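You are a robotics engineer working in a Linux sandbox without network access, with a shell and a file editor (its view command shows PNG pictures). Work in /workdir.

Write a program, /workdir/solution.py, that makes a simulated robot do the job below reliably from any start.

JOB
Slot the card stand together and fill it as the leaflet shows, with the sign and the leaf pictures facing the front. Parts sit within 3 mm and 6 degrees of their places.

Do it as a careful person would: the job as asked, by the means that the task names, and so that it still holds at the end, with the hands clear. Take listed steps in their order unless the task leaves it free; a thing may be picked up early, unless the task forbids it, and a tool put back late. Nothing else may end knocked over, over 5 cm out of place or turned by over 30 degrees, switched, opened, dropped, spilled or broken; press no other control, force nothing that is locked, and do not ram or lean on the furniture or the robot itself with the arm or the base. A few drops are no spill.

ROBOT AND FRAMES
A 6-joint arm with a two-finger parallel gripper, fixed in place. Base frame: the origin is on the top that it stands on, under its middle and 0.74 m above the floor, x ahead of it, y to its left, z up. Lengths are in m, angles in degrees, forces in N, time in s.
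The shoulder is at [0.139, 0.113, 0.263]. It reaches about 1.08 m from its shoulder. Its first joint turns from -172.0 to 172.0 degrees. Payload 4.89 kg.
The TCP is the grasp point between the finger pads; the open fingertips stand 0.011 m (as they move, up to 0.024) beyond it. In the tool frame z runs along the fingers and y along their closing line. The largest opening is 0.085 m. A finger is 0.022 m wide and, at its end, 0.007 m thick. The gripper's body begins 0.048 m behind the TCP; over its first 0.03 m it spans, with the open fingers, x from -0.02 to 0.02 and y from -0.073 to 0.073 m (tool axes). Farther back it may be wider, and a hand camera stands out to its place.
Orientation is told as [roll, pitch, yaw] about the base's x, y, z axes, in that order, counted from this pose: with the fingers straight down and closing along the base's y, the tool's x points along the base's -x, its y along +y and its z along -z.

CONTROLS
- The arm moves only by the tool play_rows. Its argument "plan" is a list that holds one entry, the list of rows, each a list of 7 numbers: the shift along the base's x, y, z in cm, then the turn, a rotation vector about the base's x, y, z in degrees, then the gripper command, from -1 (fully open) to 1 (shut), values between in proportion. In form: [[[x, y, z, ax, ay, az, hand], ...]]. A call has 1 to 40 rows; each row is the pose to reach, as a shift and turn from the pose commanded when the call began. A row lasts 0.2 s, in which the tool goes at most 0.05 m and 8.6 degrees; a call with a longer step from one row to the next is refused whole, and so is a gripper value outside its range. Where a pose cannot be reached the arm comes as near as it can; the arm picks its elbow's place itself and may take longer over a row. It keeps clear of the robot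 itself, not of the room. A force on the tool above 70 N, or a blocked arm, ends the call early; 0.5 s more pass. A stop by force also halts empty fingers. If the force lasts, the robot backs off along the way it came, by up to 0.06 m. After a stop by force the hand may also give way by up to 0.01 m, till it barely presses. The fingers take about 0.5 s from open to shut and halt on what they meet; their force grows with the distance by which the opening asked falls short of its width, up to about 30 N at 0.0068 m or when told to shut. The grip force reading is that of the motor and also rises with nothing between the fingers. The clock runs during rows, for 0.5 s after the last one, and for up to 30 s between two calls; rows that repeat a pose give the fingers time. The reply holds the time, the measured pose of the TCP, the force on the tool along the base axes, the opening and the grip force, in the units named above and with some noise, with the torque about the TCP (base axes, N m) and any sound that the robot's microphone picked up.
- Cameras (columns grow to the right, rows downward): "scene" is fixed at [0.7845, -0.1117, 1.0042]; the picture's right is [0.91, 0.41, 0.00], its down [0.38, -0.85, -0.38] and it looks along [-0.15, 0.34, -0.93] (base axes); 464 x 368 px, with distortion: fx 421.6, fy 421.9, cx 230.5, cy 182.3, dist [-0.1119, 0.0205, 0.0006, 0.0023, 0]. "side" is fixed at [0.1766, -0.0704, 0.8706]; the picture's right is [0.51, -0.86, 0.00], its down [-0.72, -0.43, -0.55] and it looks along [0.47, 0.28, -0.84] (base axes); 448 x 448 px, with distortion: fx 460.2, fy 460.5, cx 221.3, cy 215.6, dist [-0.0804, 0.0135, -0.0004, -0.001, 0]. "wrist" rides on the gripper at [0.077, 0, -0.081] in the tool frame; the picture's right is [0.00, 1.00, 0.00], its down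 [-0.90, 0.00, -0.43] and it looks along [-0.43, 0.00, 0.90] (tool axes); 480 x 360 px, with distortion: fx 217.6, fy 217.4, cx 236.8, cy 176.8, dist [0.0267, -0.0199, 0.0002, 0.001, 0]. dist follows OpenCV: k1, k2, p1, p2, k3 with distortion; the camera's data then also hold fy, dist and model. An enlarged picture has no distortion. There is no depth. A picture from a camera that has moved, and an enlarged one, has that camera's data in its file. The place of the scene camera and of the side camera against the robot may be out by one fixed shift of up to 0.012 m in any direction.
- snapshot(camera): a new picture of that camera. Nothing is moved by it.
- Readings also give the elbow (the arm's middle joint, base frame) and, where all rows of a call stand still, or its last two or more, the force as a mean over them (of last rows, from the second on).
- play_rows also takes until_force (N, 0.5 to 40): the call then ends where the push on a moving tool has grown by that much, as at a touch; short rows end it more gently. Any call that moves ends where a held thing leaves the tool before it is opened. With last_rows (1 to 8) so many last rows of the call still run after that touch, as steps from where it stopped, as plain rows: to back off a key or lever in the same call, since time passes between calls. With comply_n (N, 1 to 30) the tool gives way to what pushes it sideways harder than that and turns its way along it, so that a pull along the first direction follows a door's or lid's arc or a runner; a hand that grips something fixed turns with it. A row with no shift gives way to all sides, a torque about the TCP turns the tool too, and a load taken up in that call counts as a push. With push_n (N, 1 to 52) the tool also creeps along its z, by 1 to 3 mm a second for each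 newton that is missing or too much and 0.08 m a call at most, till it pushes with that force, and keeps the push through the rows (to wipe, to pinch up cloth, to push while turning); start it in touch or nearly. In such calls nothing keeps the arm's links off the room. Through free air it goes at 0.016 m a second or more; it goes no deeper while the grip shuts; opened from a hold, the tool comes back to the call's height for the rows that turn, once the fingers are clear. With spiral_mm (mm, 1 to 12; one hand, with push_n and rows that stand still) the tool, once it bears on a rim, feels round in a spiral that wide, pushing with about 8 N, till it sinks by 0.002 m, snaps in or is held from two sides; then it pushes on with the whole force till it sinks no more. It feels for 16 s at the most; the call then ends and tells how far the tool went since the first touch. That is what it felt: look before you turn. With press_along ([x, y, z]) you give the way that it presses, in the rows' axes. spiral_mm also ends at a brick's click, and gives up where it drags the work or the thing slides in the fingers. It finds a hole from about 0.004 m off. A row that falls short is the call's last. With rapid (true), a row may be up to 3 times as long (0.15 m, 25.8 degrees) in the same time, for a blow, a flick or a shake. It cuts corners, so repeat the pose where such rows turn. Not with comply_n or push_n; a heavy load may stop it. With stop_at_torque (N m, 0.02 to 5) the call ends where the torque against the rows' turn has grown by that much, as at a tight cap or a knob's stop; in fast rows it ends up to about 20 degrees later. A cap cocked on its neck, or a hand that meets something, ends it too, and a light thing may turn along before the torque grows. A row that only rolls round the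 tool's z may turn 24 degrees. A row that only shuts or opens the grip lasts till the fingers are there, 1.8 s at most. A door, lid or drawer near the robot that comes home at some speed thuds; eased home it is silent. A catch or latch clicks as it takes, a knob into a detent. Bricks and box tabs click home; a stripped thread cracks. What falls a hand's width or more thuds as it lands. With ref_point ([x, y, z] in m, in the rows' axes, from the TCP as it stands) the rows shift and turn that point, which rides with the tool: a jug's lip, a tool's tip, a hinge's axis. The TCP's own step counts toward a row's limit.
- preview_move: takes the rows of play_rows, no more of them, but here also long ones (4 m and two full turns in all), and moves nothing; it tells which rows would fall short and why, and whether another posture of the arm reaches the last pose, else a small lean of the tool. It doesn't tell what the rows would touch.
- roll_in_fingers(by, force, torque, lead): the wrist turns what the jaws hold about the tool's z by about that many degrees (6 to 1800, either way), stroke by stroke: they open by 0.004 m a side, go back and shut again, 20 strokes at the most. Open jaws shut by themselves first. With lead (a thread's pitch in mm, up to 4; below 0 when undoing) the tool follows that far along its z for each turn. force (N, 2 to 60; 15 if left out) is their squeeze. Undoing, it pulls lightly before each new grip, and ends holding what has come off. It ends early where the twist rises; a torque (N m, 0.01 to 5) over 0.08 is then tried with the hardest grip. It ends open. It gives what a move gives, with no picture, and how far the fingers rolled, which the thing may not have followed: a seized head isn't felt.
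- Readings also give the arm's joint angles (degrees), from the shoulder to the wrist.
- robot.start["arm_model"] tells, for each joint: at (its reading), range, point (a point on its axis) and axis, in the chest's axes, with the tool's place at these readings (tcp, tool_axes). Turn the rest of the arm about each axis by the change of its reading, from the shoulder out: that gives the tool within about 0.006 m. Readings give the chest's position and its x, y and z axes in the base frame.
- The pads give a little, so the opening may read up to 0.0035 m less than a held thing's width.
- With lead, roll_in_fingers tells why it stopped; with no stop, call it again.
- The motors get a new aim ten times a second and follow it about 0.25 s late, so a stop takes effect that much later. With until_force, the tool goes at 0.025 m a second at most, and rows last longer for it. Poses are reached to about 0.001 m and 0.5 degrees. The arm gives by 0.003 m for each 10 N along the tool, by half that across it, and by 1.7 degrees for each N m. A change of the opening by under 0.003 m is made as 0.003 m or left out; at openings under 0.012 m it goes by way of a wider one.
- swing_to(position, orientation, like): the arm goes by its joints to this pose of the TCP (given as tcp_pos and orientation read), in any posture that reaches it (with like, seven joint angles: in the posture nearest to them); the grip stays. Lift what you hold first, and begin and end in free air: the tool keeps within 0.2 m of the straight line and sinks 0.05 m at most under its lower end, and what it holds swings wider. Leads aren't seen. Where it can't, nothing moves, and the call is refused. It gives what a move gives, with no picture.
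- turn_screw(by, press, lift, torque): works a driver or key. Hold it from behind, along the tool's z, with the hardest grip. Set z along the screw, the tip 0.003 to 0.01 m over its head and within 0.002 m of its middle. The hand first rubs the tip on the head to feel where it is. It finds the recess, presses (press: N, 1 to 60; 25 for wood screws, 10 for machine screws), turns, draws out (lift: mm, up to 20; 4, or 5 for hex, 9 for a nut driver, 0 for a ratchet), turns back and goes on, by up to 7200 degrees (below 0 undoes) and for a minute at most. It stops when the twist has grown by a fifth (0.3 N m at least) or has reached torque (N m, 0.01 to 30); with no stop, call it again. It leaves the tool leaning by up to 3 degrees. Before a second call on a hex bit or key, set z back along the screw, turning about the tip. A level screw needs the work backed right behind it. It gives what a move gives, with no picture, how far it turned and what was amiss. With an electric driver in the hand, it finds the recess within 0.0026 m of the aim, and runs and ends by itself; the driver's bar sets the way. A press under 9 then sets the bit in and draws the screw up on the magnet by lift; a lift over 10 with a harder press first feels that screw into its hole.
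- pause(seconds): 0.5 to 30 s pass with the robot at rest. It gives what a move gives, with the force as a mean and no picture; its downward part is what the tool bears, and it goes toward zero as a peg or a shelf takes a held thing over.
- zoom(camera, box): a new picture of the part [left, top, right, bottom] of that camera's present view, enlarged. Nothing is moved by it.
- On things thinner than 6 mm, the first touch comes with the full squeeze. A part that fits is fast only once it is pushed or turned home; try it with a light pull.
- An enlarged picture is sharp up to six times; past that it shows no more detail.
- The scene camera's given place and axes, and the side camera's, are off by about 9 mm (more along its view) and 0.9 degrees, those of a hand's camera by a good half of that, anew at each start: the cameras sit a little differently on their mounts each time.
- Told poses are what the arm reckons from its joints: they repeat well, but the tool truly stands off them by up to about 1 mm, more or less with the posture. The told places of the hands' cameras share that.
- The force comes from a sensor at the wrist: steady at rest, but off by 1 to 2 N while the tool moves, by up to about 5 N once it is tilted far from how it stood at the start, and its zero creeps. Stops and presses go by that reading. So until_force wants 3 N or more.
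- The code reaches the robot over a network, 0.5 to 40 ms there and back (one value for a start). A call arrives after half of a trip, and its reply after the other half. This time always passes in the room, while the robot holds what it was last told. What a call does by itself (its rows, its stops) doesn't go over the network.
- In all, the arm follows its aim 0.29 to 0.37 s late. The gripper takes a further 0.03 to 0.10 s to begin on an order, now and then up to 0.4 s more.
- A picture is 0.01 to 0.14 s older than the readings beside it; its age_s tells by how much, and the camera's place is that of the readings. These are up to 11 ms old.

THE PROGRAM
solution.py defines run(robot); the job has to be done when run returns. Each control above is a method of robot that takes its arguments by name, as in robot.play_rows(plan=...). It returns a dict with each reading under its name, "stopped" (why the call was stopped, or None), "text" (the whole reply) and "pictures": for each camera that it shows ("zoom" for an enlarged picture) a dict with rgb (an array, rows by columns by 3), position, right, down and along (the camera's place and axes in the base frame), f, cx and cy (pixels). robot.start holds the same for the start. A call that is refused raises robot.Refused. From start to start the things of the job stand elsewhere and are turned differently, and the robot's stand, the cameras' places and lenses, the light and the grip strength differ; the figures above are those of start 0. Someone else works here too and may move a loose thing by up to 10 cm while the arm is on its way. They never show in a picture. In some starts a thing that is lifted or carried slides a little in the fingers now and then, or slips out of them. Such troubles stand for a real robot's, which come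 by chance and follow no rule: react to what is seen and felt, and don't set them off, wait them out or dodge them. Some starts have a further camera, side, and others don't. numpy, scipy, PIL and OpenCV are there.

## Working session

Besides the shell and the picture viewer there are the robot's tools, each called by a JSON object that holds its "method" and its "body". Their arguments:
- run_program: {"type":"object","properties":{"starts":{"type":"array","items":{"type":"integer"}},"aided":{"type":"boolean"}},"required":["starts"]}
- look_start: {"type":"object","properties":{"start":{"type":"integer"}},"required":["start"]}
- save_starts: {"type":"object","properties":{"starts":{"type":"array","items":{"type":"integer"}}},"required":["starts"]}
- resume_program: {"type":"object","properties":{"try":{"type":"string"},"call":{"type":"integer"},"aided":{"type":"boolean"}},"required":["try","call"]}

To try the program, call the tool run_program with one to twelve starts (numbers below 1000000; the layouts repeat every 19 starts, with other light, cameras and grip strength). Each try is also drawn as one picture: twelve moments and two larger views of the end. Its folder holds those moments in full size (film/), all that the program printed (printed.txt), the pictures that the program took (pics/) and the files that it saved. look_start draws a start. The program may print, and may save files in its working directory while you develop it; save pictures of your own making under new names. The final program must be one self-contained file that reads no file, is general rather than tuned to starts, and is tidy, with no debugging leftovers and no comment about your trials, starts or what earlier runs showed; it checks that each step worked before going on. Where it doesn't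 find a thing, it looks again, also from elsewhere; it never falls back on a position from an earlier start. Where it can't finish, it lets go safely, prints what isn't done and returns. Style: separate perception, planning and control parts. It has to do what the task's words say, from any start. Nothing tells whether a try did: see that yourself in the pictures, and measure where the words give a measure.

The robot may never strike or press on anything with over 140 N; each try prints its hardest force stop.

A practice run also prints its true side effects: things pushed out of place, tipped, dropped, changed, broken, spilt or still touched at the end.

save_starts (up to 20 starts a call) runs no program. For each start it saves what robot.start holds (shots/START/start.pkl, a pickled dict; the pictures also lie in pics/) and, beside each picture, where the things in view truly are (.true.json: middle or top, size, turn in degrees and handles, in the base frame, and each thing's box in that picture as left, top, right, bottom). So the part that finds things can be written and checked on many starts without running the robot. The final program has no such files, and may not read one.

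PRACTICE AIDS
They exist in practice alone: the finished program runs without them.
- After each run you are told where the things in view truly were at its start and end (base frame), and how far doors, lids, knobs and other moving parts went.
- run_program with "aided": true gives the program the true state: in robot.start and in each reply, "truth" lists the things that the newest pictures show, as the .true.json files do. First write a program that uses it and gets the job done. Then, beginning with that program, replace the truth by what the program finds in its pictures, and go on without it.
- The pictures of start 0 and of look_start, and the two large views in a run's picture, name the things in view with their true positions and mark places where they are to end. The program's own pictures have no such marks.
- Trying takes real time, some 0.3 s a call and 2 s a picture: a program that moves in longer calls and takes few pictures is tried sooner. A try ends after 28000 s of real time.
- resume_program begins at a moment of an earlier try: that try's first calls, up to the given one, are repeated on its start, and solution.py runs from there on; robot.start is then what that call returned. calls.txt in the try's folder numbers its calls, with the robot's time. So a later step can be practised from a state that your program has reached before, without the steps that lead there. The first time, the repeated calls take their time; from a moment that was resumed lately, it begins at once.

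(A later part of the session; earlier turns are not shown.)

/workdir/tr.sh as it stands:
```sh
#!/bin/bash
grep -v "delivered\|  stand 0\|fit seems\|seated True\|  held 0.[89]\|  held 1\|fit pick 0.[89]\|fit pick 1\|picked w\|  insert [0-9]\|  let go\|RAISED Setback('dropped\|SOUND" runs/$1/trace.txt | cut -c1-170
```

```bash
cd /workdir && ./tr.sh 034_start75 | sed -n '/DROP purple/,$p' | cut -c1-150; for s in 74 77 78; do echo "-- $s"; ./tr.sh 034_start$s | grep -E "STOP|DROP|MOVE|SHOVE|refit|RAISED" | grep -v "install RAISED"| cut -c1-150; done; grep -n "yaw\|turn" runs/034_start75/printed.txt | head -3
```

```text
[408] DROP purple card box
[418]    find_fallen purple card box 0.84/354/10 c=[1049.21  313.97   23.49] up=[-0.02 -0.97 -0.23] yaw=16 6s
[424]    find_fallen purple card box 0.85/342/12 c=[1050.13  314.18   23.85] up=[-0.01 -0.97 -0.26] yaw=16 7s
[424]    refit_fallen purple card box 0.91/368/13 c=[1050.5   314.21   23.45] up=[-0.01 -0.97 -0.24] yaw=16 9s
[430]    find_fallen purple card box None  4s
[436]    find_fallen purple card box None  8s
[442]    find_fallen purple card box 0.77/317/10 c=[1049.31  312.74   23.87] up=[-0.03 -0.97 -0.23] yaw=15 6s
[448]    refit_fallen purple card box 0.98/407/21 c=[1049.75  314.31   24.9 ] up=[ 0.   -0.98 -0.2 ] yaw=16 4s
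[448]   MOVE None 51s
[448]   SHOVE None
[448] == green card box [ 0.  0. 84.] 0
[474]    refit_fallen green card box 1.00/362/27 c=[660.37 106.28  48.2 ] up=[-0.  0.  1.] yaw=0 1s
[474]   MOVE None 53s
[474]   SHOVE None
[474] == yellow card box [ 0.  0. 84.] 0
[500]    refit_fallen yellow card box 1.00/362/26 c=[571.45 306.45  48.26] up=[0. 0. 1.] yaw=-0 1s
[500]   MOVE None 46s
[500]   SHOVE None
[500] == red card box [ 0.  0. 84.] 0
[526]    refit_fallen red card box 1.00/455/25 c=[923.93 186.2   48.54] up=[0. 0. 1.] yaw=-0 2s
[526]   MOVE None 107s
[526]   SHOVE None
[526] == red card box [ 2.  0. 84.] 0
[552]    refit_fallen red card box 0.99/477/24 c=[811.84  98.46  47.87] up=[-0.  0.  1.] yaw=30 2s
[552]   MOVE None 47s
[552]   SHOVE None
[552] == plain rail 4 [ 0.  0. 64.] 0
[575]    refit_fallen plain rail 4 0.94/364/21 c=[524.02 201.62  39.56] up=[ 0. -0.  1.] yaw=90 3s
[575]   MOVE ('purple card box', 'edges', 78, 'slants', 25, 68, 'area', 99, 'c=[-204.4  -132.04   53.53] up=[-1.  0.  0.] yaw=-120') 29s
[575] == purple card box [-48. -15.  39.] 90
[601]    refit_fallen purple card box 0.99/445/24 c=[556.01  97.64  63.12] up=[-1.  0. -0.] yaw=42 2s
[601] == plain rail 4 [ 0.  0. 64.] 0
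[622] == red card box [ 0.  0. 84.] 0
[643] == yellow card box [ 0.  0. 84.] 0
[664] == green card box [ 0.  0. 84.] 0
[685] == purple card box [-8.  0. 86.] 19
[706] review begins
[712] REVIEW None
-- 74
[87]    STOP stopped in row 5: the held thing left the tool; the commanded pose is now the measured one [0.5136, 0.0987, 0.1452] [-0.1, 0.0, 0.1] 0.0
[103]    refit_fallen sign rail 0.97/431/24 c=[465.38  81.54  39.51] up=[ 0. -0.  1.] yaw=-0 2s
[258] DROP green card box
[276]    refit_fallen green card box 0.99/489/24 c=[884.83 119.95  33.26] up=[-0.03  0.92  0.39] yaw=-169 2s
[276]   MOVE ('green card box', 'edges', 78, 'slants', 38, 60, 'area', 81, 'c=[-211.88   76.85   54.38] up=[1. 0. 0.] yaw=60') 10s
[303]    refit_fallen green card box 1.00/450/24 c=[549.15 307.41  63.53] up=[-1.  0.  0.] yaw=113 2s
[303]   MOVE ('green card box', 'faces', 15, 'slants', 30, 60, 'area', 302, 'c=[-100.3  -123.38   39.38] up=[0. 0. 1.] yaw=-0') 3s
[328]    refit_fallen green card box 1.00/362/26 c=[659.66 106.33  48.75] up=[0. 0. 1.] yaw=-0 1s
[357] DROP purple card box
[373]    refit_fallen purple card box 0.98/401/25 c=[1063.95  229.44   26.26] up=[ 0.03  0.98 -0.21] yaw=6 2s
[373]   MOVE ('purple card box', 'edges', 78, 'slants', 26, 68, 'area', 99, 'c=[259.54 -29.75  53.73] up=[-1.  0.  0.] yaw=150') 8s
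[398]    refit_fallen purple card box 0.98/440/25 c=[1021.59  203.44   63.54] up=[-1. -0. -0.] yaw=57 2s
[398]   MOVE ('purple card box', 'faces', 15, 'slants', 30, 60, 'area', 331, 'c=[-101.15 -123.12   38.73] up=[0. 0. 1.] yaw=-0') 2s
[406]    STOP stopped in row 6: the held thing left the tool; the commanded pose is now the measured one [0.985, 0.2252, 0.2762] [1.9, -3.2, 0.0] 0.0
[420]    refit_fallen purple card box 0.99/445/26 c=[1020.53  204.45   63.62] up=[-1. -0. -0.] yaw=52 1s
[420]   MOVE ('purple card box', 'faces', 15, 'slants', 30, 60, 'area', 331, 'c=[-101.15 -123.12   38.73] up=[0. 0. 1.] yaw=-0') 2s
[428]    STOP stopped in row 40: the held thing left the tool; the commanded pose is now the measured one [0.6193, 0.1067, 0.2768] [1.7, -5.1, -1.5] 0
[444]    refit_fallen purple card box 0.96/347/19 c=[660.63  96.69  49.09] up=[0.   0.03 1.  ] yaw=-2 3s
-- 77
[92]    STOP stopped in row 6: the held thing left the tool; the commanded pose is now the measured one [0.4642, 0.0822, 0.0978] [-0.6, 1.0, 0.4] 0.0
[92] pick RAISED Setback('stopped in row 6: the held thing left the tool; the commanded pose is now the measured one')
[108]    refit_fallen sign rail 0.97/448/25 c=[465.07  81.66  39.04] up=[ 0. -0.  1.] yaw=-1 2s
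[173] insert RAISED Setback("the plain rail 2 didn't go in")
[236] DROP red card box
[254]    refit_fallen red card box 1.00/404/26 c=[971.82 166.41  47.56] up=[ 0. -0.  1.] yaw=-0 1s
[283] DROP yellow card box
[301]    refit_fallen yellow card box 1.00/405/23 c=[891.   310.44  35.1 ] up=[-0.18 -0.96 -0.23] yaw=-9 1s
[301]   MOVE ('yellow card box', 'edges', 78, 'slants', 14, 75, 'area', 225, 'c=[-133.14 -106.5    54.49] up=[-1.  0.  0.] yaw=0') 5s
[327]    refit_fallen yellow card box 1.00/332/26 c=[628.45 121.91  62.56] up=[-1.  0.  0.] yaw=41 2s
[327]   MOVE ('yellow card box', 'faces', 15, 'slants', 45, 45, 'area', 292, 'c=[-101.11 -122.44   39.49] up=[0. 0. 1.] yaw=0') 2s
[335]    STOP stopped in row 5: the held thing left the tool; the commanded pose is now the measured one [0.6503, 0.1218, 0.2559] [1.0, 0.8, 1.1] 0.0
[351]    refit_fallen yellow card box 1.00/410/26 c=[629.64 121.95  62.54] up=[-1.  0.  0.] yaw=32 12s
[351]   MOVE ('yellow card box', 'faces', 15, 'slants', 45, 45, 'area', 292, 'c=[-101.11 -122.44   39.49] up=[0. 0. 1.] yaw=0') 2s
[377]    refit_fallen yellow card box 1.00/338/25 c=[658.88 106.78  47.48] up=[0.   0.01 1.  ] yaw=-1 2s
[400] pick RAISED Setback("the green card box wasn't where it had been")
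[414]    refit_fallen green card box 0.98/357/25 c=[896.41 136.17  48.01] up=[0. 0. 1.] yaw=-0 2s
[443] DROP purple card box
[459]    refit_fallen purple card box 0.99/410/23 c=[1041.43  316.59   23.92] up=[ 0.   -0.98 -0.19] yaw=17 2s
[459]   MOVE None 48s
[459]   SHOVE None
[486]    refit_fallen green card box 1.00/338/26 c=[572.6  291.19  47.67] up=[-0. -0.  1.] yaw=180 2s
[486]   MOVE ('purple card box', 'edges', 78, 'slants', 19, 75, 'area', 54, 'c=[-133.1  -106.41   53.4 ] up=[-1.  0.  0.] yaw=0') 16s
[494]    STOP stopped in row 7: the held thing left the tool; the commanded pose is now the measured one [0.9599, 0.2893, 0.1895] [-0.2, -0.5, -0.2] 0
[508]    refit_fallen purple card box 1.00/412/23 c=[1037.74  305.35   24.81] up=[ 0.   -0.97 -0.22] yaw=17 2s
[508]   MOVE ('purple card box', 'edges', 78, 'slants', 20, 75, 'area', 124, 'c=[-133.1  -106.41   53.4 ] up=[-1.  0.  0.] yaw=0') 15s
[534]    refit_fallen purple card box 0.97/344/22 c=[629.14 122.54  62.66] up=[-1.    0.02  0.  ] yaw=81 2s
[534]   MOVE ('purple card box', 'faces', 15, 'slants', 45, 45, 'area', 292, 'c=[-101.08 -122.37   38.4 ] up=[0. 0. 1.] yaw=0') 2s
[560]    refit_fallen purple card box 0.91/270/20 c=[681.02 106.9   48.14] up=[-0.    0.03  1.  ] yaw=-1 10s
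-- 78
[194] DROP red card box
[210]    refit_fallen red card box 0.95/410/24 c=[1045.83   99.9    24.83] up=[ 0.    0.97 -0.23] yaw=0 1s
[210]   MOVE ('red card box', 'edges', 78, 'slants', 20, 75, 'area', 126, 'c=[-172.22 -107.9    54.32] up=[-1.  0.  0.] yaw=180') 5s
[236]    refit_fallen red card box 1.00/332/24 c=[587.23 123.05  63.07] up=[-1. -0.  0.] yaw=143 1s
[236]   MOVE ('red card box', 'faces', 15, 'slants', 45, 45, 'area', 292, 'c=[-148.22 -131.91   39.32] up=[0. 0. 1.] yaw=30') 2s
[244]    STOP stopped in row 40: the held thing left the tool; the commanded pose is now the measured one [0.599, 0.0906, 0.1567] [0.1, -0.7, 0.0] 0.0
[261]    refit_fallen red card box 1.00/479/25 c=[611.96  97.47  48.04] up=[-0.  0.  1.] yaw=31 2s
[311] DROP green card box
[329]    refit_fallen green card box 1.00/502/23 c=[884.62 171.42  63.84] up=[-0.34 -0.    0.94] yaw=-2 3s
[358] DROP purple card box
[374]    refit_fallen purple card box 0.96/395/24 c=[1049.89  225.24   24.51] up=[-0.02  0.98  0.2 ] yaw=-174 2s
[374]   MOVE ('purple card box', 'edges', 78, 'slants', 26, 68, 'area', 104, 'c=[-196.43 -115.28   53.95] up=[1. 0. 0.] yaw=150') 22s
[401]    refit_fallen purple card box 0.98/425/25 c=[563.9  112.97  63.14] up=[-1. -0.  0.] yaw=102 2s
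```

```bash
cd /workdir && ./tr.sh 022_start41 | grep -E "STOP|DROP|MOVE|SHOVE|refit|RAISED|==" | cut -c1-140 | tail -32; grep -rl "not set down" runs/*/*.txt | head; ls runs/022_start41
```

```text
[367] install RAISED Setback('stopped in row 4: the held thing left the tool; the commanded pose is now the measured one')
[383]    refit_fallen yellow card box 1.00/412/25 c=[925.72 267.59  48.49] up=[0. 0. 1.] yaw=-0 2s
[383] == yellow card box [33.  0. 85.] 8
[404] == green card box [ 0.  0. 84.] 0
[412] DROP green card box 8 15 [884.2 164.5 299.2]
[430]    refit_fallen green card box 1.00/502/24 c=[892.39 164.76  63.26] up=[-0.31  0.01  0.95] yaw=-1 5s
[430] == green card box [-6.  0. 86.] 14
[451] == purple card box [-24.   0.  86.] 30
[459] DROP purple card box 11 19 [914.5 270.5 319.3]
[477]    refit_fallen purple card box 1.00/472/21 c=[914.09 207.68  24.66] up=[0.   0.98 0.19] yaw=157 2s
[477]   SHOVE ('[ 884.75  155.23   50.13   99.79 -149.81   -0.  ]', array([26.97, 64.59,  0.  ]))
[477]   SHOVE ('[ 884.75  155.23   50.13   99.79 -149.81   -0.  ]', array([26.97, 64.59,  0.  ]))
[495]    refit_fallen purple card box 0.99/490/22 c=[916.32 212.22  25.17] up=[0.   0.98 0.2 ] yaw=159 3s
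[495]   MOVE ('purple card box', 'edges', 78, 'slants', 19, 75, 'area', 126, 'c=[-220.23 -118.22   54.26] up=[-1.  0.  0.] yaw=-180') 5s
[495] == purple card box [ 8. 14. 39.] 90
[520]    refit_fallen purple card box 1.00/332/25 c=[541.02 112.83  63.46] up=[ 1. -0.  0.] yaw=-103 2s
[520]   MOVE ('purple card box', 'faces', 15, 'slants', 45, 45, 'area', 292, 'c=[-220.23 -118.22   39.26] up=[0. 0. 1.] yaw=90') 3s
[520] == purple card box [28. -0. 85.] 45
[528]    STOP stopped in row 4: the held thing left the tool; the commanded pose is now the measured one [0.5859, 0.1125, 0.2213] [-0.4, -0.
[528] install RAISED Setback('stopped in row 4: the held thing left the tool; the commanded pose is now the measured one')
[544]    refit_fallen purple card box 0.98/369/23 c=[564.32 112.44  48.45] up=[ 0. -0.  1.] yaw=175 1s
[544]   MOVE ('purple card box', 'faces', 15, 'slants', 0, 0, 'area', 351, 'c=[189.57 -27.35  39.26] up=[0. 0. 1.] yaw=150') 2s
[544] == purple card box [11.  0. 84.] 0
[564]    refit_fallen purple card box 0.99/418/24 c=[949.76 201.94  48.65] up=[-0. -0.  1.] yaw=150 1s
[564] == purple card box [12.  0. 84.] 0
[572]    STOP stopped in row 9: the held thing left the tool; the commanded pose is now the measured one [0.9054, 0.2218, 0.2856] [0.0, 0.5,
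[572] install RAISED Setback('stopped in row 9: the held thing left the tool; the commanded pose is now the measured one')
[588]    refit_fallen purple card box 0.99/361/20 c=[878.04 208.93  36.31] up=[ 0.18 -0.96  0.23] yaw=128 3s
[588]   MOVE ('purple card box', 'edges', 79, 'slants', 26, 75, 'area', 56, 'c=[-220.23 -118.22   54.26] up=[-1.  0.  0.] yaw=0') 8s
[588] == purple card box [-29.  -4.  40.] 76
[613]    refit_fallen purple card box 0.99/393/21 c=[539.85 113.62  64.12] up=[-1.    0.02  0.  ] yaw=83 1s
[613] == purple card box [-9.  0. 86.] 23
cal.npy
calls.txt
dump.pkl
film
film.png
log.pkl
pics
printed.txt
solution.py
trace.txt
```

```bash
cd /workdir && ./tr.sh 022_start41 | grep -E "STOP|DROP|MOVE|SHOVE|refit|RAISED|==" | grep -v "install RAISED" | cut -c1-130 | head -30; for r in 023 024 025 026; do echo "-- $r"; head -3 runs/${r}_start41/calls.txt | cut -c1-100; cat runs/${r}_start41/printed.txt | head -5 | cut -c1-150; done
```

```text
[37] == right stepped side [10.  0. 82.] 0
[58] == left stepped side [10.  0. 82.] 0
[66] DROP left stepped side 2 15 [570.1 217.5 169.9]
[82]    refit_fallen left stepped side 0.99/690/24 c=[570.51 206.76  75.51] up=[ 0. -0.  1.] yaw=90 2s
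[82] == left stepped side [10.  0. 82.] 0
[103] == sign rail [ 0.  0. 64.] 0
[123] == plain rail 1 [ 0.  0. 64.] 0
[143] == plain rail 2 [ 0.  0. 64.] 0
[151]    STOP stopped in row 5: the held thing left the tool; the commanded pose is now the measured one [0.4648, 0.2622, 0.2131] 
[177]    refit_fallen plain rail 2 0.87/355/19 c=[464.69 289.06  26.48] up=[ 0. -1.  0.] yaw=0 2s
[177]   SHOVE ('[ 455.63  239.02   48.86  127.09 -127.46   -0.  ]', array([ 0.12, 40.  ,  0.  ]))
[177]   SHOVE ('[ 455.63  239.02   48.86  127.09 -127.46   -0.  ]', array([ 0.12, 40.  ,  0.  ]))
[193]    refit_fallen plain rail 2 None  3s
[211]    refit_fallen plain rail 2 0.91/363/21 c=[464.51 291.36  26.48] up=[ 0. -1.  0.] yaw=-1 2s
[211]   MOVE ('plain rail 4', 'faces', 6, 'slants', 0, 0, 'area', 351, 'c=[189.48 -28.14  30.05] up=[0. 0. 1.] yaw=150') 15s
[211] == plain rail 4 [ 8.  0. 66.] 0
[232]    refit_fallen plain rail 4 0.98/510/24 c=[949.89 201.95  40.09] up=[0. 0. 1.] yaw=-30 2s
[232]   MOVE ('plain rail 2', 'edges', 60, 'slants', 45, 45, 'area', 124, 'c=[299.48 -28.7   68.05] up=[-1.  0.  0.] yaw=-120') 4s
[232] == plain rail 2 [-60. -10.  30.] 90
[255]    refit_fallen plain rail 2 0.95/445/22 c=[1059.08  201.43   77.52] up=[-1.  0. -0.] yaw=-3 3s
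[255] == plain rail 2 [-21.   0.  66.] 23
[276] == plain rail 3 [ 0.  0. 64.] 0
[284] DROP plain rail 3 18 19 [761.7 262.1 259.8]
[300]    refit_fallen plain rail 3 0.98/455/23 c=[761.1  263.55 141.56] up=[ 0.01 -0.31  0.95] yaw=-0 2s
[300] == plain rail 3 [ 0.  0. 64.] 0
[320] == plain rail 4 [ 0.  0. 64.] 0
[338] == red card box [-9.  0. 86.] 23
[359] == yellow card box [33.  0. 85.] 8
[367]    STOP stopped in row 4: the held thing left the tool; the commanded pose is now the measured one [0.9571, 0.2663, 0.1954] 
[383]    refit_fallen yellow card box 1.00/412/25 c=[925.72 267.59  48.49] up=[0. 0. 1.] yaw=-0 2s
-- 023
1 0.1 s snapshot
2 5.5 s play_rows
3 5.6 s snapshot
-- 024
1 0.1 s snapshot
2 5.5 s play_rows
3 5.6 s snapshot
-- 025
1 0.1 s snapshot
2 5.5 s play_rows
3 5.6 s snapshot
-- 026
1 0.1 s snapshot
2 5.5 s play_rows
3 5.6 s snapshot
```

```bash
cd /workdir && ls && cat build.sh && wc -l src/*.py
```

```text
__pycache__
build.sh
cal1.py
cal2.py
cal3.py
dev.py
devb.py
devfit.py
drop.py
drop2.py
e1.py
e10.py
e11.py
e12.py
e13.py
e14.py
e15.py
e16.py
e2.py
e3.py
e4.py
e5.py
e6.py
e7.py
e8.py
e9.py
ed.py
explib.py
he0.npy
heldset.py
knock.py
mont.py
mv.py
pics
r1.py
rec.py
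runs
s1.txt
s2.txt
shots
sim.py
solution.py
src
src_v1
src_v2
src_v3
start0
t1.py
t10.py
t11.py
t12.py
t13.py
t14.py
t15.py
t16.py
t17.py
t18.py
t19.py
t2.py
t20.py
t21.py
t22.py
t23.py
t24.py
t25.py
t26.py
t27.py
t28.py
t29.py
t3.py
t30.py
t31.py
t32.py
t33.py
t34.py
t35.py
t36.py
t37.py
t38.py
t39.py
t4.py
t40.py
t41.py
t42.py
t43.py
t44.py
t45.py
t46.py
t47.py
t48.py
t49.py
t5.py
t50.py
t51.py
t52.py
t53.py
t54.py
t55.py
t56.py
t57.py
t58.py
t59.py
t6.py
t60.py
t62.py
t63.py
t64.py
t65.py
t66.py
t67.py
t7.py
t8.py
t9.py
tr.sh
x1.py
x2.py
#!/bin/bash
cd /workdir; cat src/[0-9]*.py "$@" > solution.py; python -m py_compile solution.py && wc -l solution.py
    24 src/0_head.py
   219 src/1_geometry.py
   291 src/2_kit.py
   287 src/3_view.py
   415 src/4_search.py
   511 src/5_plan.py
   103 src/6_control.py
   447 src/7_job.py
  2297 total
```

```bash
cd /workdir && cat src/0_head.py src/1_geometry.py src/2_kit.py
```

```text
"""Slot the card stand together and fill it as its leaflet shows.

Perception fits polyhedral models of the parts to edges in the pictures, planning picks grasps
and paths that the arm reaches without touching anything, and control plays them with force
guards. Lengths are in metres and angles in radians unless a name says otherwise; a pose is a
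4 x 4 matrix.
"""
import contextlib
import copy
import itertools
import math
from dataclasses import dataclass, field, replace
from functools import cached_property, lru_cache, partial

import cv2
import numpy as np
from scipy.ndimage import gaussian_filter1d
from scipy.optimize import least_squares
from scipy.spatial import ConvexHull, KDTree
from scipy.spatial.transform import Rotation

MM = 0.001
DEG = np.pi / 180


# ======================================================================================
# Geometry
# ======================================================================================

def pose(position=(0, 0, 0), turn=(0, 0, 0)):
    """The pose with this position and rotation vector."""
    result = np.eye(4)
    result[:3, :3] = cv2.Rodrigues(np.array(turn, float))[0]
    result[:3, 3] = position
    return result


def pose_from(position, y, z):
    """The pose with this position and these two axes."""
    result = pose(position)
    result[:3, :3] = np.array([np.cross(y, z), y, z]).T
    return result


def shifted(frame, shift):
    """A pose moved along the axes that it is given in."""
    return pose(shift) @ frame


def raised(frame, height):
    return shifted(frame, [0, 0, height])


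def backed_off(tool, distance):
    return tool @ pose([0, 0, -distance])


def inverse(frame):
    result = np.eye(4)
    result[:3, :3] = frame[:3, :3].T
    result[:3, 3] = -frame[:3, :3].T @ frame[:3, 3]
    return result


def apply(frame, points):
    return np.asarray(points) @ frame[:3, :3].T + frame[:3, 3]


def turn_of(frame):
    return Rotation.from_matrix(frame[:3, :3]).as_rotvec()


def yaw_of(frame):
    return np.arctan2(frame[1, 0], frame[0, 0])


def levelled(frame):
    return pose(frame[:3, 3], [0, 0, yaw_of(frame)])


def gap(first, second):
    """Distance and angle between two poses."""
    change = inverse(first) @ second
    return np.linalg.norm(change[:3, 3]), np.linalg.norm(turn_of(change))


def blend(first, second, share):
    """The pose that share of the way from one pose to another."""
    result = pose(turn=share * turn_of(second @ inverse(first))) @ first
    result[:3, 3] = first[:3, 3] + share * (second[:3, 3] - first[:3, 3])
    return result


def unit(vectors):
    return vectors / np.maximum(np.linalg.norm(vectors, axis=-1, keepdims=True), 1e-12)


def frame_along(position, direction):
    """A pose at this position with its x along the direction."""
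    axis = unit(np.cross([1, 0, 0], direction) + [0, 0, 1e-9])
    return pose(position, axis * np.arccos(np.clip(direction[0], -1, 1)))


def grid(*axes):
    """All combinations of the values along these axes, one to a row."""
    return np.stack(np.meshgrid(*axes, indexing="ij"), -1).reshape(-1, len(axes))


def steps(reach, step):
    """Evenly spaced values from -reach to reach, zero among them."""
    count = int(round(reach / step))
    return step * np.arange(-count, count + 1)


class Solid:
    """A union of convex pieces, each a set of half spaces (normal, offset)."""
    PLANES = 12

    def __init__(self, planes=None):
        self.planes = np.zeros((0, self.PLANES, 4)) if planes is None else planes

    @classmethod
    def hull(cls, points):
        planes = np.unique(ConvexHull(points).equations.round(7), axis=0)
        return cls(np.resize(planes, (cls.PLANES, 4))[None])

    @classmethod
    def box(cls, low, high):
        return cls.hull(grid(*zip(low, high)))

    @classmethod
    def union(cls, solids):
        return cls(np.concatenate([cls().planes] + [solid.planes for solid in solids]))

    def at(self, frame):
        normals = self.planes[..., :3] @ frame[:3, :3].T
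        offsets = self.planes[..., 3] - normals @ frame[:3, 3]
        return Solid(np.concatenate([normals, offsets[..., None]], -1))

    def heights(self, points):
        """How far each point lies outside each plane of each piece."""
        return np.tensordot(points, self.planes[..., :3], (-1, -1)) + self.planes[..., 3]

    def clearance(self, points):
        """A lower bound on each point's distance from the solid; negative inside it."""
        return self.heights(points).max(-1).min(-1, initial=np.inf)

    def hides(self, points, eye):
        """Which points have the solid between them and the eye."""
        start, end = self.heights(points), self.heights(eye)
        crossing = start / np.where(abs(start - end) < 1e-12, 1e-12, start - end)
        enters = np.where(start > 0, np.where(end > 0, 2, crossing), 0).max(-1)
        leaves = np.where((start <= 0) & (end > 0), crossing, 1).min(-1)
        return (enters < leaves).any(-1)


class Shape:
    """Points on a part's edges, and the solid that the part fills.

    For each point, `edges` holds its place, the edge's direction, the normals of the two faces
    that meet there, and the vectors that span these two faces. The edges are rounded by `radius`.
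    """

    def __init__(self, edges, solid, radius=0.0):
        self.edges, self.solid, self.radius = edges, solid, radius
        self.points, self.tangents = edges[:, 0], edges[:, 1]
        self.normals, self.spans = edges[:, 2:4], edges[:, 4:6]

    @classmethod
    def union(cls, shapes):
        return cls(np.concatenate([shape.edges for shape in shapes]),
                   Solid.union(shape.solid for shape in shapes))

    @property
    def directions(self):
        """The axis that each point's edge runs most nearly along."""
        return abs(self.tangents).argmax(1)

    def at(self, frame):
        edges = self.edges @ frame[:3, :3].T
        edges[:, 0] += frame[:3, 3]
        return Shape(edges, self.solid.at(frame), self.radius)

    def only(self, chosen):
        return Shape(self.edges[chosen], self.solid, self.radius)

    def clearance(self, other):
        """About how far two shapes are apart; negative where one reaches into the other."""
        return min(self.solid.clearance(other.points).min(), other.solid.clearance(self.points).min())

    def seen_from(self, eye):
        """The shape with its points moved to where the rounded edges show from there."""
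        corner = self.normals.sum(1)
        sight = eye - self.points
        grazing = unit(np.cross(self.tangents, sight))
        grazing *= np.sign((grazing * corner).sum(1))[:, None]
        crease = (np.einsum("nfk,nk->nf", self.normals, sight) > 0).all(1)
        edges = self.edges.copy()
        edges[:, 0] += self.radius * (np.where(crease[:, None], unit(corner), grazing) - corner)
        return Shape(edges, self.solid)


def edge_points(start, end, normals, spans):
    """Rows of Shape.edges along one straight edge."""
    length = np.linalg.norm(end - start)
    count = int(np.clip(length / (3.5 * MM), 4, 24)) if length > 4 * MM else 0
    rim = 1.5 * MM / length
    return [[start + share * (end - start), unit(end - start), *normals, *spans]
            for share in np.linspace(rim, 1 - rim, count)]


def plate(outline, thickness, radius=0.0):
    """A plate in the x-z plane with this anticlockwise outline, which has no overhangs in z."""
    corners = np.array([[x, 0, z] for x, z in outline], float)
    across = np.array([0, thickness, 0])
    runs = np.roll(corners, -1, 0) - corners
    outward = unit(np.cross([0, 1, 0], runs))
    edges = []
    for i, corner in enumerate(corners):
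        for face in (-1, 1):
            start = corner + face * across / 2
            edges += edge_points(start, start + runs[i], [outward[i], face * unit(across)],
                                 [-face * across, -10 * MM * outward[i]])
        if np.cross(runs[i - 1], runs[i])[1] < 0:
            edges += edge_points(corner - across / 2, corner + across / 2,
                                 [outward[i - 1], outward[i]], [-runs[i - 1], runs[i]])
    cuts = np.unique(corners[abs(runs[:, 0]) < 1e-9, 0].round(7))
    pieces = []
    for left, right in zip(cuts, cuts[1:]):
        column = []
        for corner, run in zip(corners, runs):
            low, high = sorted([corner[0], corner[0] + run[0]])
            if min(high, right) - max(low, left) > 1e-6:
                column += [corner + run * (x - corner[0]) / run[0]
                           for x in (max(low, left), min(high, right))]
        pieces.append(Solid.hull(np.vstack([column - across / 2, column + across / 2])))
    return Shape(np.array(edges), Solid.union(pieces), radius)


def block(length, thickness, height, radius=0.0):
    end = length / 2
    return plate([(-end, 0), (end, 0), (end, height), (-end, height)], thickness, radius)


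# ======================================================================================
# The kit and its leaflet
# ======================================================================================
# A part's own frame lies at the middle of its foot with z up. Sides, rails and boxes run along
# their x; a side rises toward +x, and the front of the base, a rail or a box is at -y.

PLY = 6 * MM
BASE_WIDTH, BASE_DEPTH, BASE_HEIGHT = 160 * MM, 163 * MM, 30 * MM
RUNNER_LOW, RUNNER_HIGH = np.array([[60, -76, 0], [72, 76, 18]]) * MM
SLOT_WIDTH = 6.5 * MM
SLOT_PLAY = 0.35 * MM
SIDE_OFFSET, SIDE_SETBACK = 36 * MM, 7 * MM
SIDE_LENGTH, SIDE_HEIGHT = 130 * MM, 132 * MM
TABS = ((-51.5 * MM, -33.5 * MM), (13.5 * MM, 49.5 * MM))
TAB_DEPTH = 11 * MM
FIRST_NOTCH, STEP_RUN, STEP_RISE = -53 * MM, 26 * MM, 20 * MM
NOTCH_FLOOR, NOTCH_DEPTH, NOTCH_WIDTH = 20 * MM, 12 * MM, 6.7 * MM
LEAD_IN = 1.5 * MM
RAIL_LENGTH, RAIL_HEIGHT, RAIL_CORNER, RAIL_NOTCH = 136 * MM, 60 * MM, 5 * MM, 8 * MM
BOX_LENGTH, BOX_THICKNESS, BOX_HEIGHT = 108 * MM, 15 * MM, 78 * MM
PLY_RADIUS, BOX_RADIUS = 0.3 * MM, 1.4 * MM
HOLDER_HEIGHT, BATTEN = 16 * MM, 5 * MM
BOARD_LOW, BOARD_HIGH = np.array([[-380, -188], [380, 142]]) * MM  # round the base as it is delivered
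BOARD_THICKNESS = 9 * MM
LEAFLET_ZONE = Solid.hull([(x, y, z) for x in (-1, 1) for y, z in ((0.16, 0), (0.25, 0.28), (1, 0.28), (1, 0))])


def base_shape():
    up = np.array([0, 0, 1.0])
    half = np.array([BASE_WIDTH / 2, BASE_DEPTH / 2])
    rims = [(-half, half, 9 * MM, 1)]
    for x, (front, back) in itertools.product((-SIDE_OFFSET, SIDE_OFFSET), TABS):
        rims.append(([x - SLOT_WIDTH / 2, SIDE_SETBACK + front - SLOT_PLAY],
                     [x + SLOT_WIDTH / 2, SIDE_SETBACK + back + SLOT_PLAY], 0, -1))
    edges = []
    for low, high, rounding, outside in rims:
        corners = np.array([[low[0], low[1], BASE_HEIGHT], [high[0], low[1], BASE_HEIGHT],
                            [high[0], high[1], BASE_HEIGHT], [low[0], high[1], BASE_HEIGHT]])
        for start, end in zip(corners, np.roll(corners, -1, 0)):
            along = unit(end - start)
            wall = outside * np.cross(along, up)
            edges += edge_points(start + rounding * along, end - rounding * along,
                                 [up, wall], [-20 * MM * wall, -20 * MM * up])
    inner, outer = SIDE_OFFSET - SLOT_WIDTH / 2, SIDE_OFFSET + SLOT_WIDTH / 2
    strips = [Solid.box([left, -half[1], RUNNER_HIGH[2]], [right, half[1], BASE_HEIGHT])
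              for left, right in ((-half[0], -outer), (-inner, inner), (outer, half[0]))]
    runners = [Solid.box(RUNNER_LOW * [side, 1, 1], RUNNER_HIGH * [side, 1, 1]) for side in (-1, 1)]
    return Shape(np.array(edges), Solid.union(strips + runners))


def side_shape():
    end = SIDE_LENGTH / 2
    outline = [(-end, TAB_DEPTH)]
    for front, back in TABS:
        outline += [(front, TAB_DEPTH), (front, 0), (back, 0), (back, TAB_DEPTH)]
    outline += [(end, TAB_DEPTH), (end, SIDE_HEIGHT)]
    for level in range(4, -1, -1):
        front = FIRST_NOTCH + level * STEP_RUN - NOTCH_WIDTH / 2
        back = front + NOTCH_WIDTH
        floor = NOTCH_FLOOR + level * STEP_RISE
        low, high = floor + NOTCH_DEPTH, floor + NOTCH_DEPTH + STEP_RISE
        outline += [(back + LEAD_IN, high), (back, high - LEAD_IN), (back, floor),
                    (front, floor), (front, low - LEAD_IN), (front - LEAD_IN, low)]
    return plate(outline + [(-end, NOTCH_FLOOR + NOTCH_DEPTH)], PLY, PLY_RADIUS)


def rail_shape():
    end = RAIL_LENGTH / 2
    outline = [(-end, 0)]
    for middle in (-SIDE_OFFSET, SIDE_OFFSET):
        left, right = middle - NOTCH_WIDTH / 2, middle + NOTCH_WIDTH / 2
        outline += [(left, 0), (left, RAIL_NOTCH), (right, RAIL_NOTCH), (right, 0)]
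    outline += [(end, 0), (end, RAIL_HEIGHT - RAIL_CORNER), (end - RAIL_CORNER, RAIL_HEIGHT),
                (RAIL_CORNER - end, RAIL_HEIGHT), (-end, RAIL_HEIGHT - RAIL_CORNER)]
    return plate(outline, PLY, PLY_RADIUS)


def holder_shape(length, height, thickness):
    """The two battens between which a part of this thickness stands when it is delivered."""
    batten = block(length, BATTEN, height)
    return Shape.union([batten.at(pose([0, side * (thickness + 1 * MM + BATTEN) / 2, 0])) for side in (-1, 1)])


@dataclass(eq=False)
class Kind:
    """What parts of one shape have in common."""
    shape: Shape
    holder: Shape
    entry: float  # how far above its place on the stand it may first meet the stand
    pinch: tuple  # x and z of the point on its faces that the fingertips go down to

    @cached_property
    def size(self):
        return np.ptp(self.shape.points, axis=0)

    @property
    def slotted(self):
        return self.size[1] < SLOT_WIDTH

    @property
    def symmetric(self):
        return self.pinch[0] == 0

    @cached_property
    def exposed(self):
        """Its shape without the edges that a holder would cover."""
        x, _, z = self.shape.points.T
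        return self.shape.only((z > HOLDER_HEIGHT) | (abs(x) > 0.44 * self.size[0]))

    @cached_property
    def corners(self):
        return self.shape.points[ConvexHull(self.shape.points).vertices]

    @property
    def middle(self):
        return np.array([0, 0, self.size[2] / 2])

    def outline(self, face):
        """The edges round its front (-1) or back (1) face."""
        return self.shape.only(self.shape.normals[:, 1, 1] * face > 0.9)

    def turned_over(self, frame, axis):
        """A pose turned by half about an axis through the part's middle."""
        middle = pose(self.middle)
        return frame @ middle @ pose(turn=np.pi * np.eye(3)[axis]) @ inverse(middle)


SIDE = Kind(side_shape(), holder_shape(100 * MM, 18 * MM, PLY), TAB_DEPTH, (10 * MM, 58 * MM))
RAIL = Kind(rail_shape(), holder_shape(50 * MM, 14 * MM, PLY), NOTCH_DEPTH + STEP_RISE, (0, RAIL_HEIGHT - 20 * MM))
BOX = Kind(block(BOX_LENGTH, BOX_THICKNESS, BOX_HEIGHT, BOX_RADIUS), holder_shape(60 * MM, 18 * MM, BOX_THICKNESS),
           RAIL_HEIGHT - RAIL_NOTCH - NOTCH_DEPTH, (0, BOX_HEIGHT - 18 * MM))


@dataclass(eq=False)
class Part:
    """A part of the kit, with what is known of its whereabouts."""
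    name: str
    kind: Kind
    colour: str
    seat: np.ndarray  # its place on the finished stand, in the base's frame
    pose: np.ndarray = None
    hints: list = field(default_factory=list)  # positions near which it was lost

    @property
    def shape(self):
        return self.kind.shape

    @property
    def printed(self):
        return self.colour != "wood"

    @property
    def rim_colours(self):
        return {self.colour, "wood"} if self.kind.slotted else {self.colour}


def leaflet():
    """The parts in the order in which the leaflet puts them on the base."""
    foot = BASE_HEIGHT - TAB_DEPTH

    def notch(level):
        return np.array([0, SIDE_SETBACK + FIRST_NOTCH + level * STEP_RUN, foot + NOTCH_FLOOR + level * STEP_RISE])

    parts = [Part(f"{name} stepped side", SIDE, "wood", pose([x, SIDE_SETBACK, foot], [0, 0, 90 * DEG]))
             for name, x in (("right", SIDE_OFFSET), ("left", -SIDE_OFFSET))]
    parts += [Part(f"plain rail {level}" if level else "sign rail", RAIL, "wood" if level else "teal",
                   pose(notch(level) - [0, 0, RAIL_NOTCH])) for level in range(5)]
    parts += [Part(f"{colour} card box", BOX, colour, pose(notch(level) + [0, STEP_RUN / 2, NOTCH_DEPTH + STEP_RISE]))
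              for level, colour in enumerate(("red", "yellow", "green", "purple"))]
    return parts


class Bench:
    """What is known of the things on the table."""

    def __init__(self):
        self.base_shape = base_shape()
        self.base = None
        self.mat = None  # where the base stood at first, amid the kit
        self.parts = leaflet()
        self.placed = []
        self.holders = []  # for each, the kind of part that it takes and its pose
        self.first_views = []  # of the kit as it was laid out
        self.foiled = []  # tool poses that were tried and didn't work, each with a radius to shun

    @property
    def floor(self):
        return self.base[2, 3]

    @property
    def due(self):
        """The part whose turn it is, or None when all are on the stand."""
        return next((part for part in self.parts if part not in self.placed), None)

    def pose_of(self, part):
        return self.base @ part.seat if part in self.placed else part.pose

    def unplace(self, part):
        """Count a part as loose again, at the pose that it has on the stand."""
        part.pose = self.pose_of(part)
        self.placed.remove(part)
        return part

    def is_seated(self, part, frame):
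        """Whether a part at this pose is in its place on the stand, with some tolerance to spare."""
        middle = pose(part.kind.middle)
        ways = [frame] if part.printed or not part.kind.symmetric else [frame, part.kind.turned_over(frame, 2)]
        gaps = [gap(way @ middle, self.base @ part.seat @ middle) for way in ways]
        return any(distance < 2.5 * MM and angle < 4 * DEG for distance, angle in gaps)

    def frame(self):
        """The base with the slotted parts on it so far, in the base's frame."""
        parts = [part.shape.at(part.seat) for part in self.placed if part.kind.slotted]
        return Shape.union([self.base_shape] + parts)

    def stand(self):
        """The same with the boxes on it as well, which hide some of its edges."""
        frame = self.frame()
        boxes = [part.shape.solid.at(part.seat) for part in self.placed if not part.kind.slotted]
        return Shape(frame.edges, Solid.union([frame.solid] + boxes))

    def things(self, *without):
        """All that has been found, but for these parts."""
        parts = [part.shape.at(self.pose_of(part)) for part in self.parts
                 if part not in without and self.pose_of(part) is not None]
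        holders = [kind.holder.at(frame) for kind, frame in self.holders]
        return Shape.union([self.base_shape.at(self.base)] + holders + parts)

    def top(self):
        """The height of the tallest thing that the kit puts in the hand's way."""
        return max(self.floor + SIDE_HEIGHT, self.things().points[:, 2].max())

    def skyline(self, load, points):
        """The height at which each point of the hand and its load clears the things near it."""
        tops = self.things(load).points[::2]
        away = np.linalg.norm(points[:, None, :2] - tops[:, :2], axis=2)
        return (tops[:, 2] + 25 * MM - 2 * np.maximum(away - 30 * MM, 0)).max(1)

    def insets(self, points):
        """How far these points lie inside the rim of the kit's board, as seen from above."""
        flat = apply(inverse(self.mat), points)[..., :2]
        return np.minimum(flat - BOARD_LOW, BOARD_HIGH - flat).min(-1)

    def altitudes(self, points, margin=0.0):
        """How high these points are above the board, or above the table if not inset by that margin."""
        return points[..., 2] - self.floor + BOARD_THICKNESS * (self.insets(points) < margin)


# ======================================================================================
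# The hand
# ======================================================================================

FULL_OPENING, FINGER_WIDTH = 85 * MM, 22 * MM
FINGERS_DOWN = np.diag([-1.0, 1, -1, 1])
CAMERA_PLACE, CAMERA_SLANT = np.array([77, 0, -81]) * MM, 25.5 * DEG
CAMERA_CORNER = np.array([105, 0, -75]) * MM


def fingertip(opening):
    """How far the fingertips stand beyond the TCP."""
    return 24 * MM - 13 * MM * (opening / FULL_OPENING) ** 2.6


@lru_cache
def finger_hulls(opening):
    """Corner points of the convex pieces of the fingers and the palm, in the tool frame."""
    def band(half_width, inner, outer, *heights):
        return MM * grid([-half_width, half_width], [inner, outer], heights)

    pad, tip = opening / 2 / MM, fingertip(opening) / MM
    pieces = [band(11.5, pad, pad + 8, tip - 38, tip),
              band(8, pad + 7, pad + 15, tip - 42, tip - 9),
              np.vstack([band(14, pad + 7, pad + 28, tip - 39), band(14, 52, 66 + pad / 5, -55)]),
              np.vstack([band(20, pad + 3, pad + 21, tip - 42), band(20, 5, 22, -70)]),
              band(24, 0, 40, -90, -48)]
    return np.array([piece * [1, side, 1] for piece in pieces for side in (-1, 1)])


@lru_cache
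def finger_solid(opening):
    return Solid.union(Solid.hull(piece) for piece in finger_hulls(opening))


def pinched(held):
    """A part's pose in the tool's frame once the pads have squared up and centred its faces."""
    normal = held[:3, 1] * np.sign(held[1, 1])
    result = held.copy()
    result[:3, :3] = pose(turn=np.cross(normal, [0, 1, 0]))[:3, :3] @ held[:3, :3]
    result[1, 3] = 0
    return result
```

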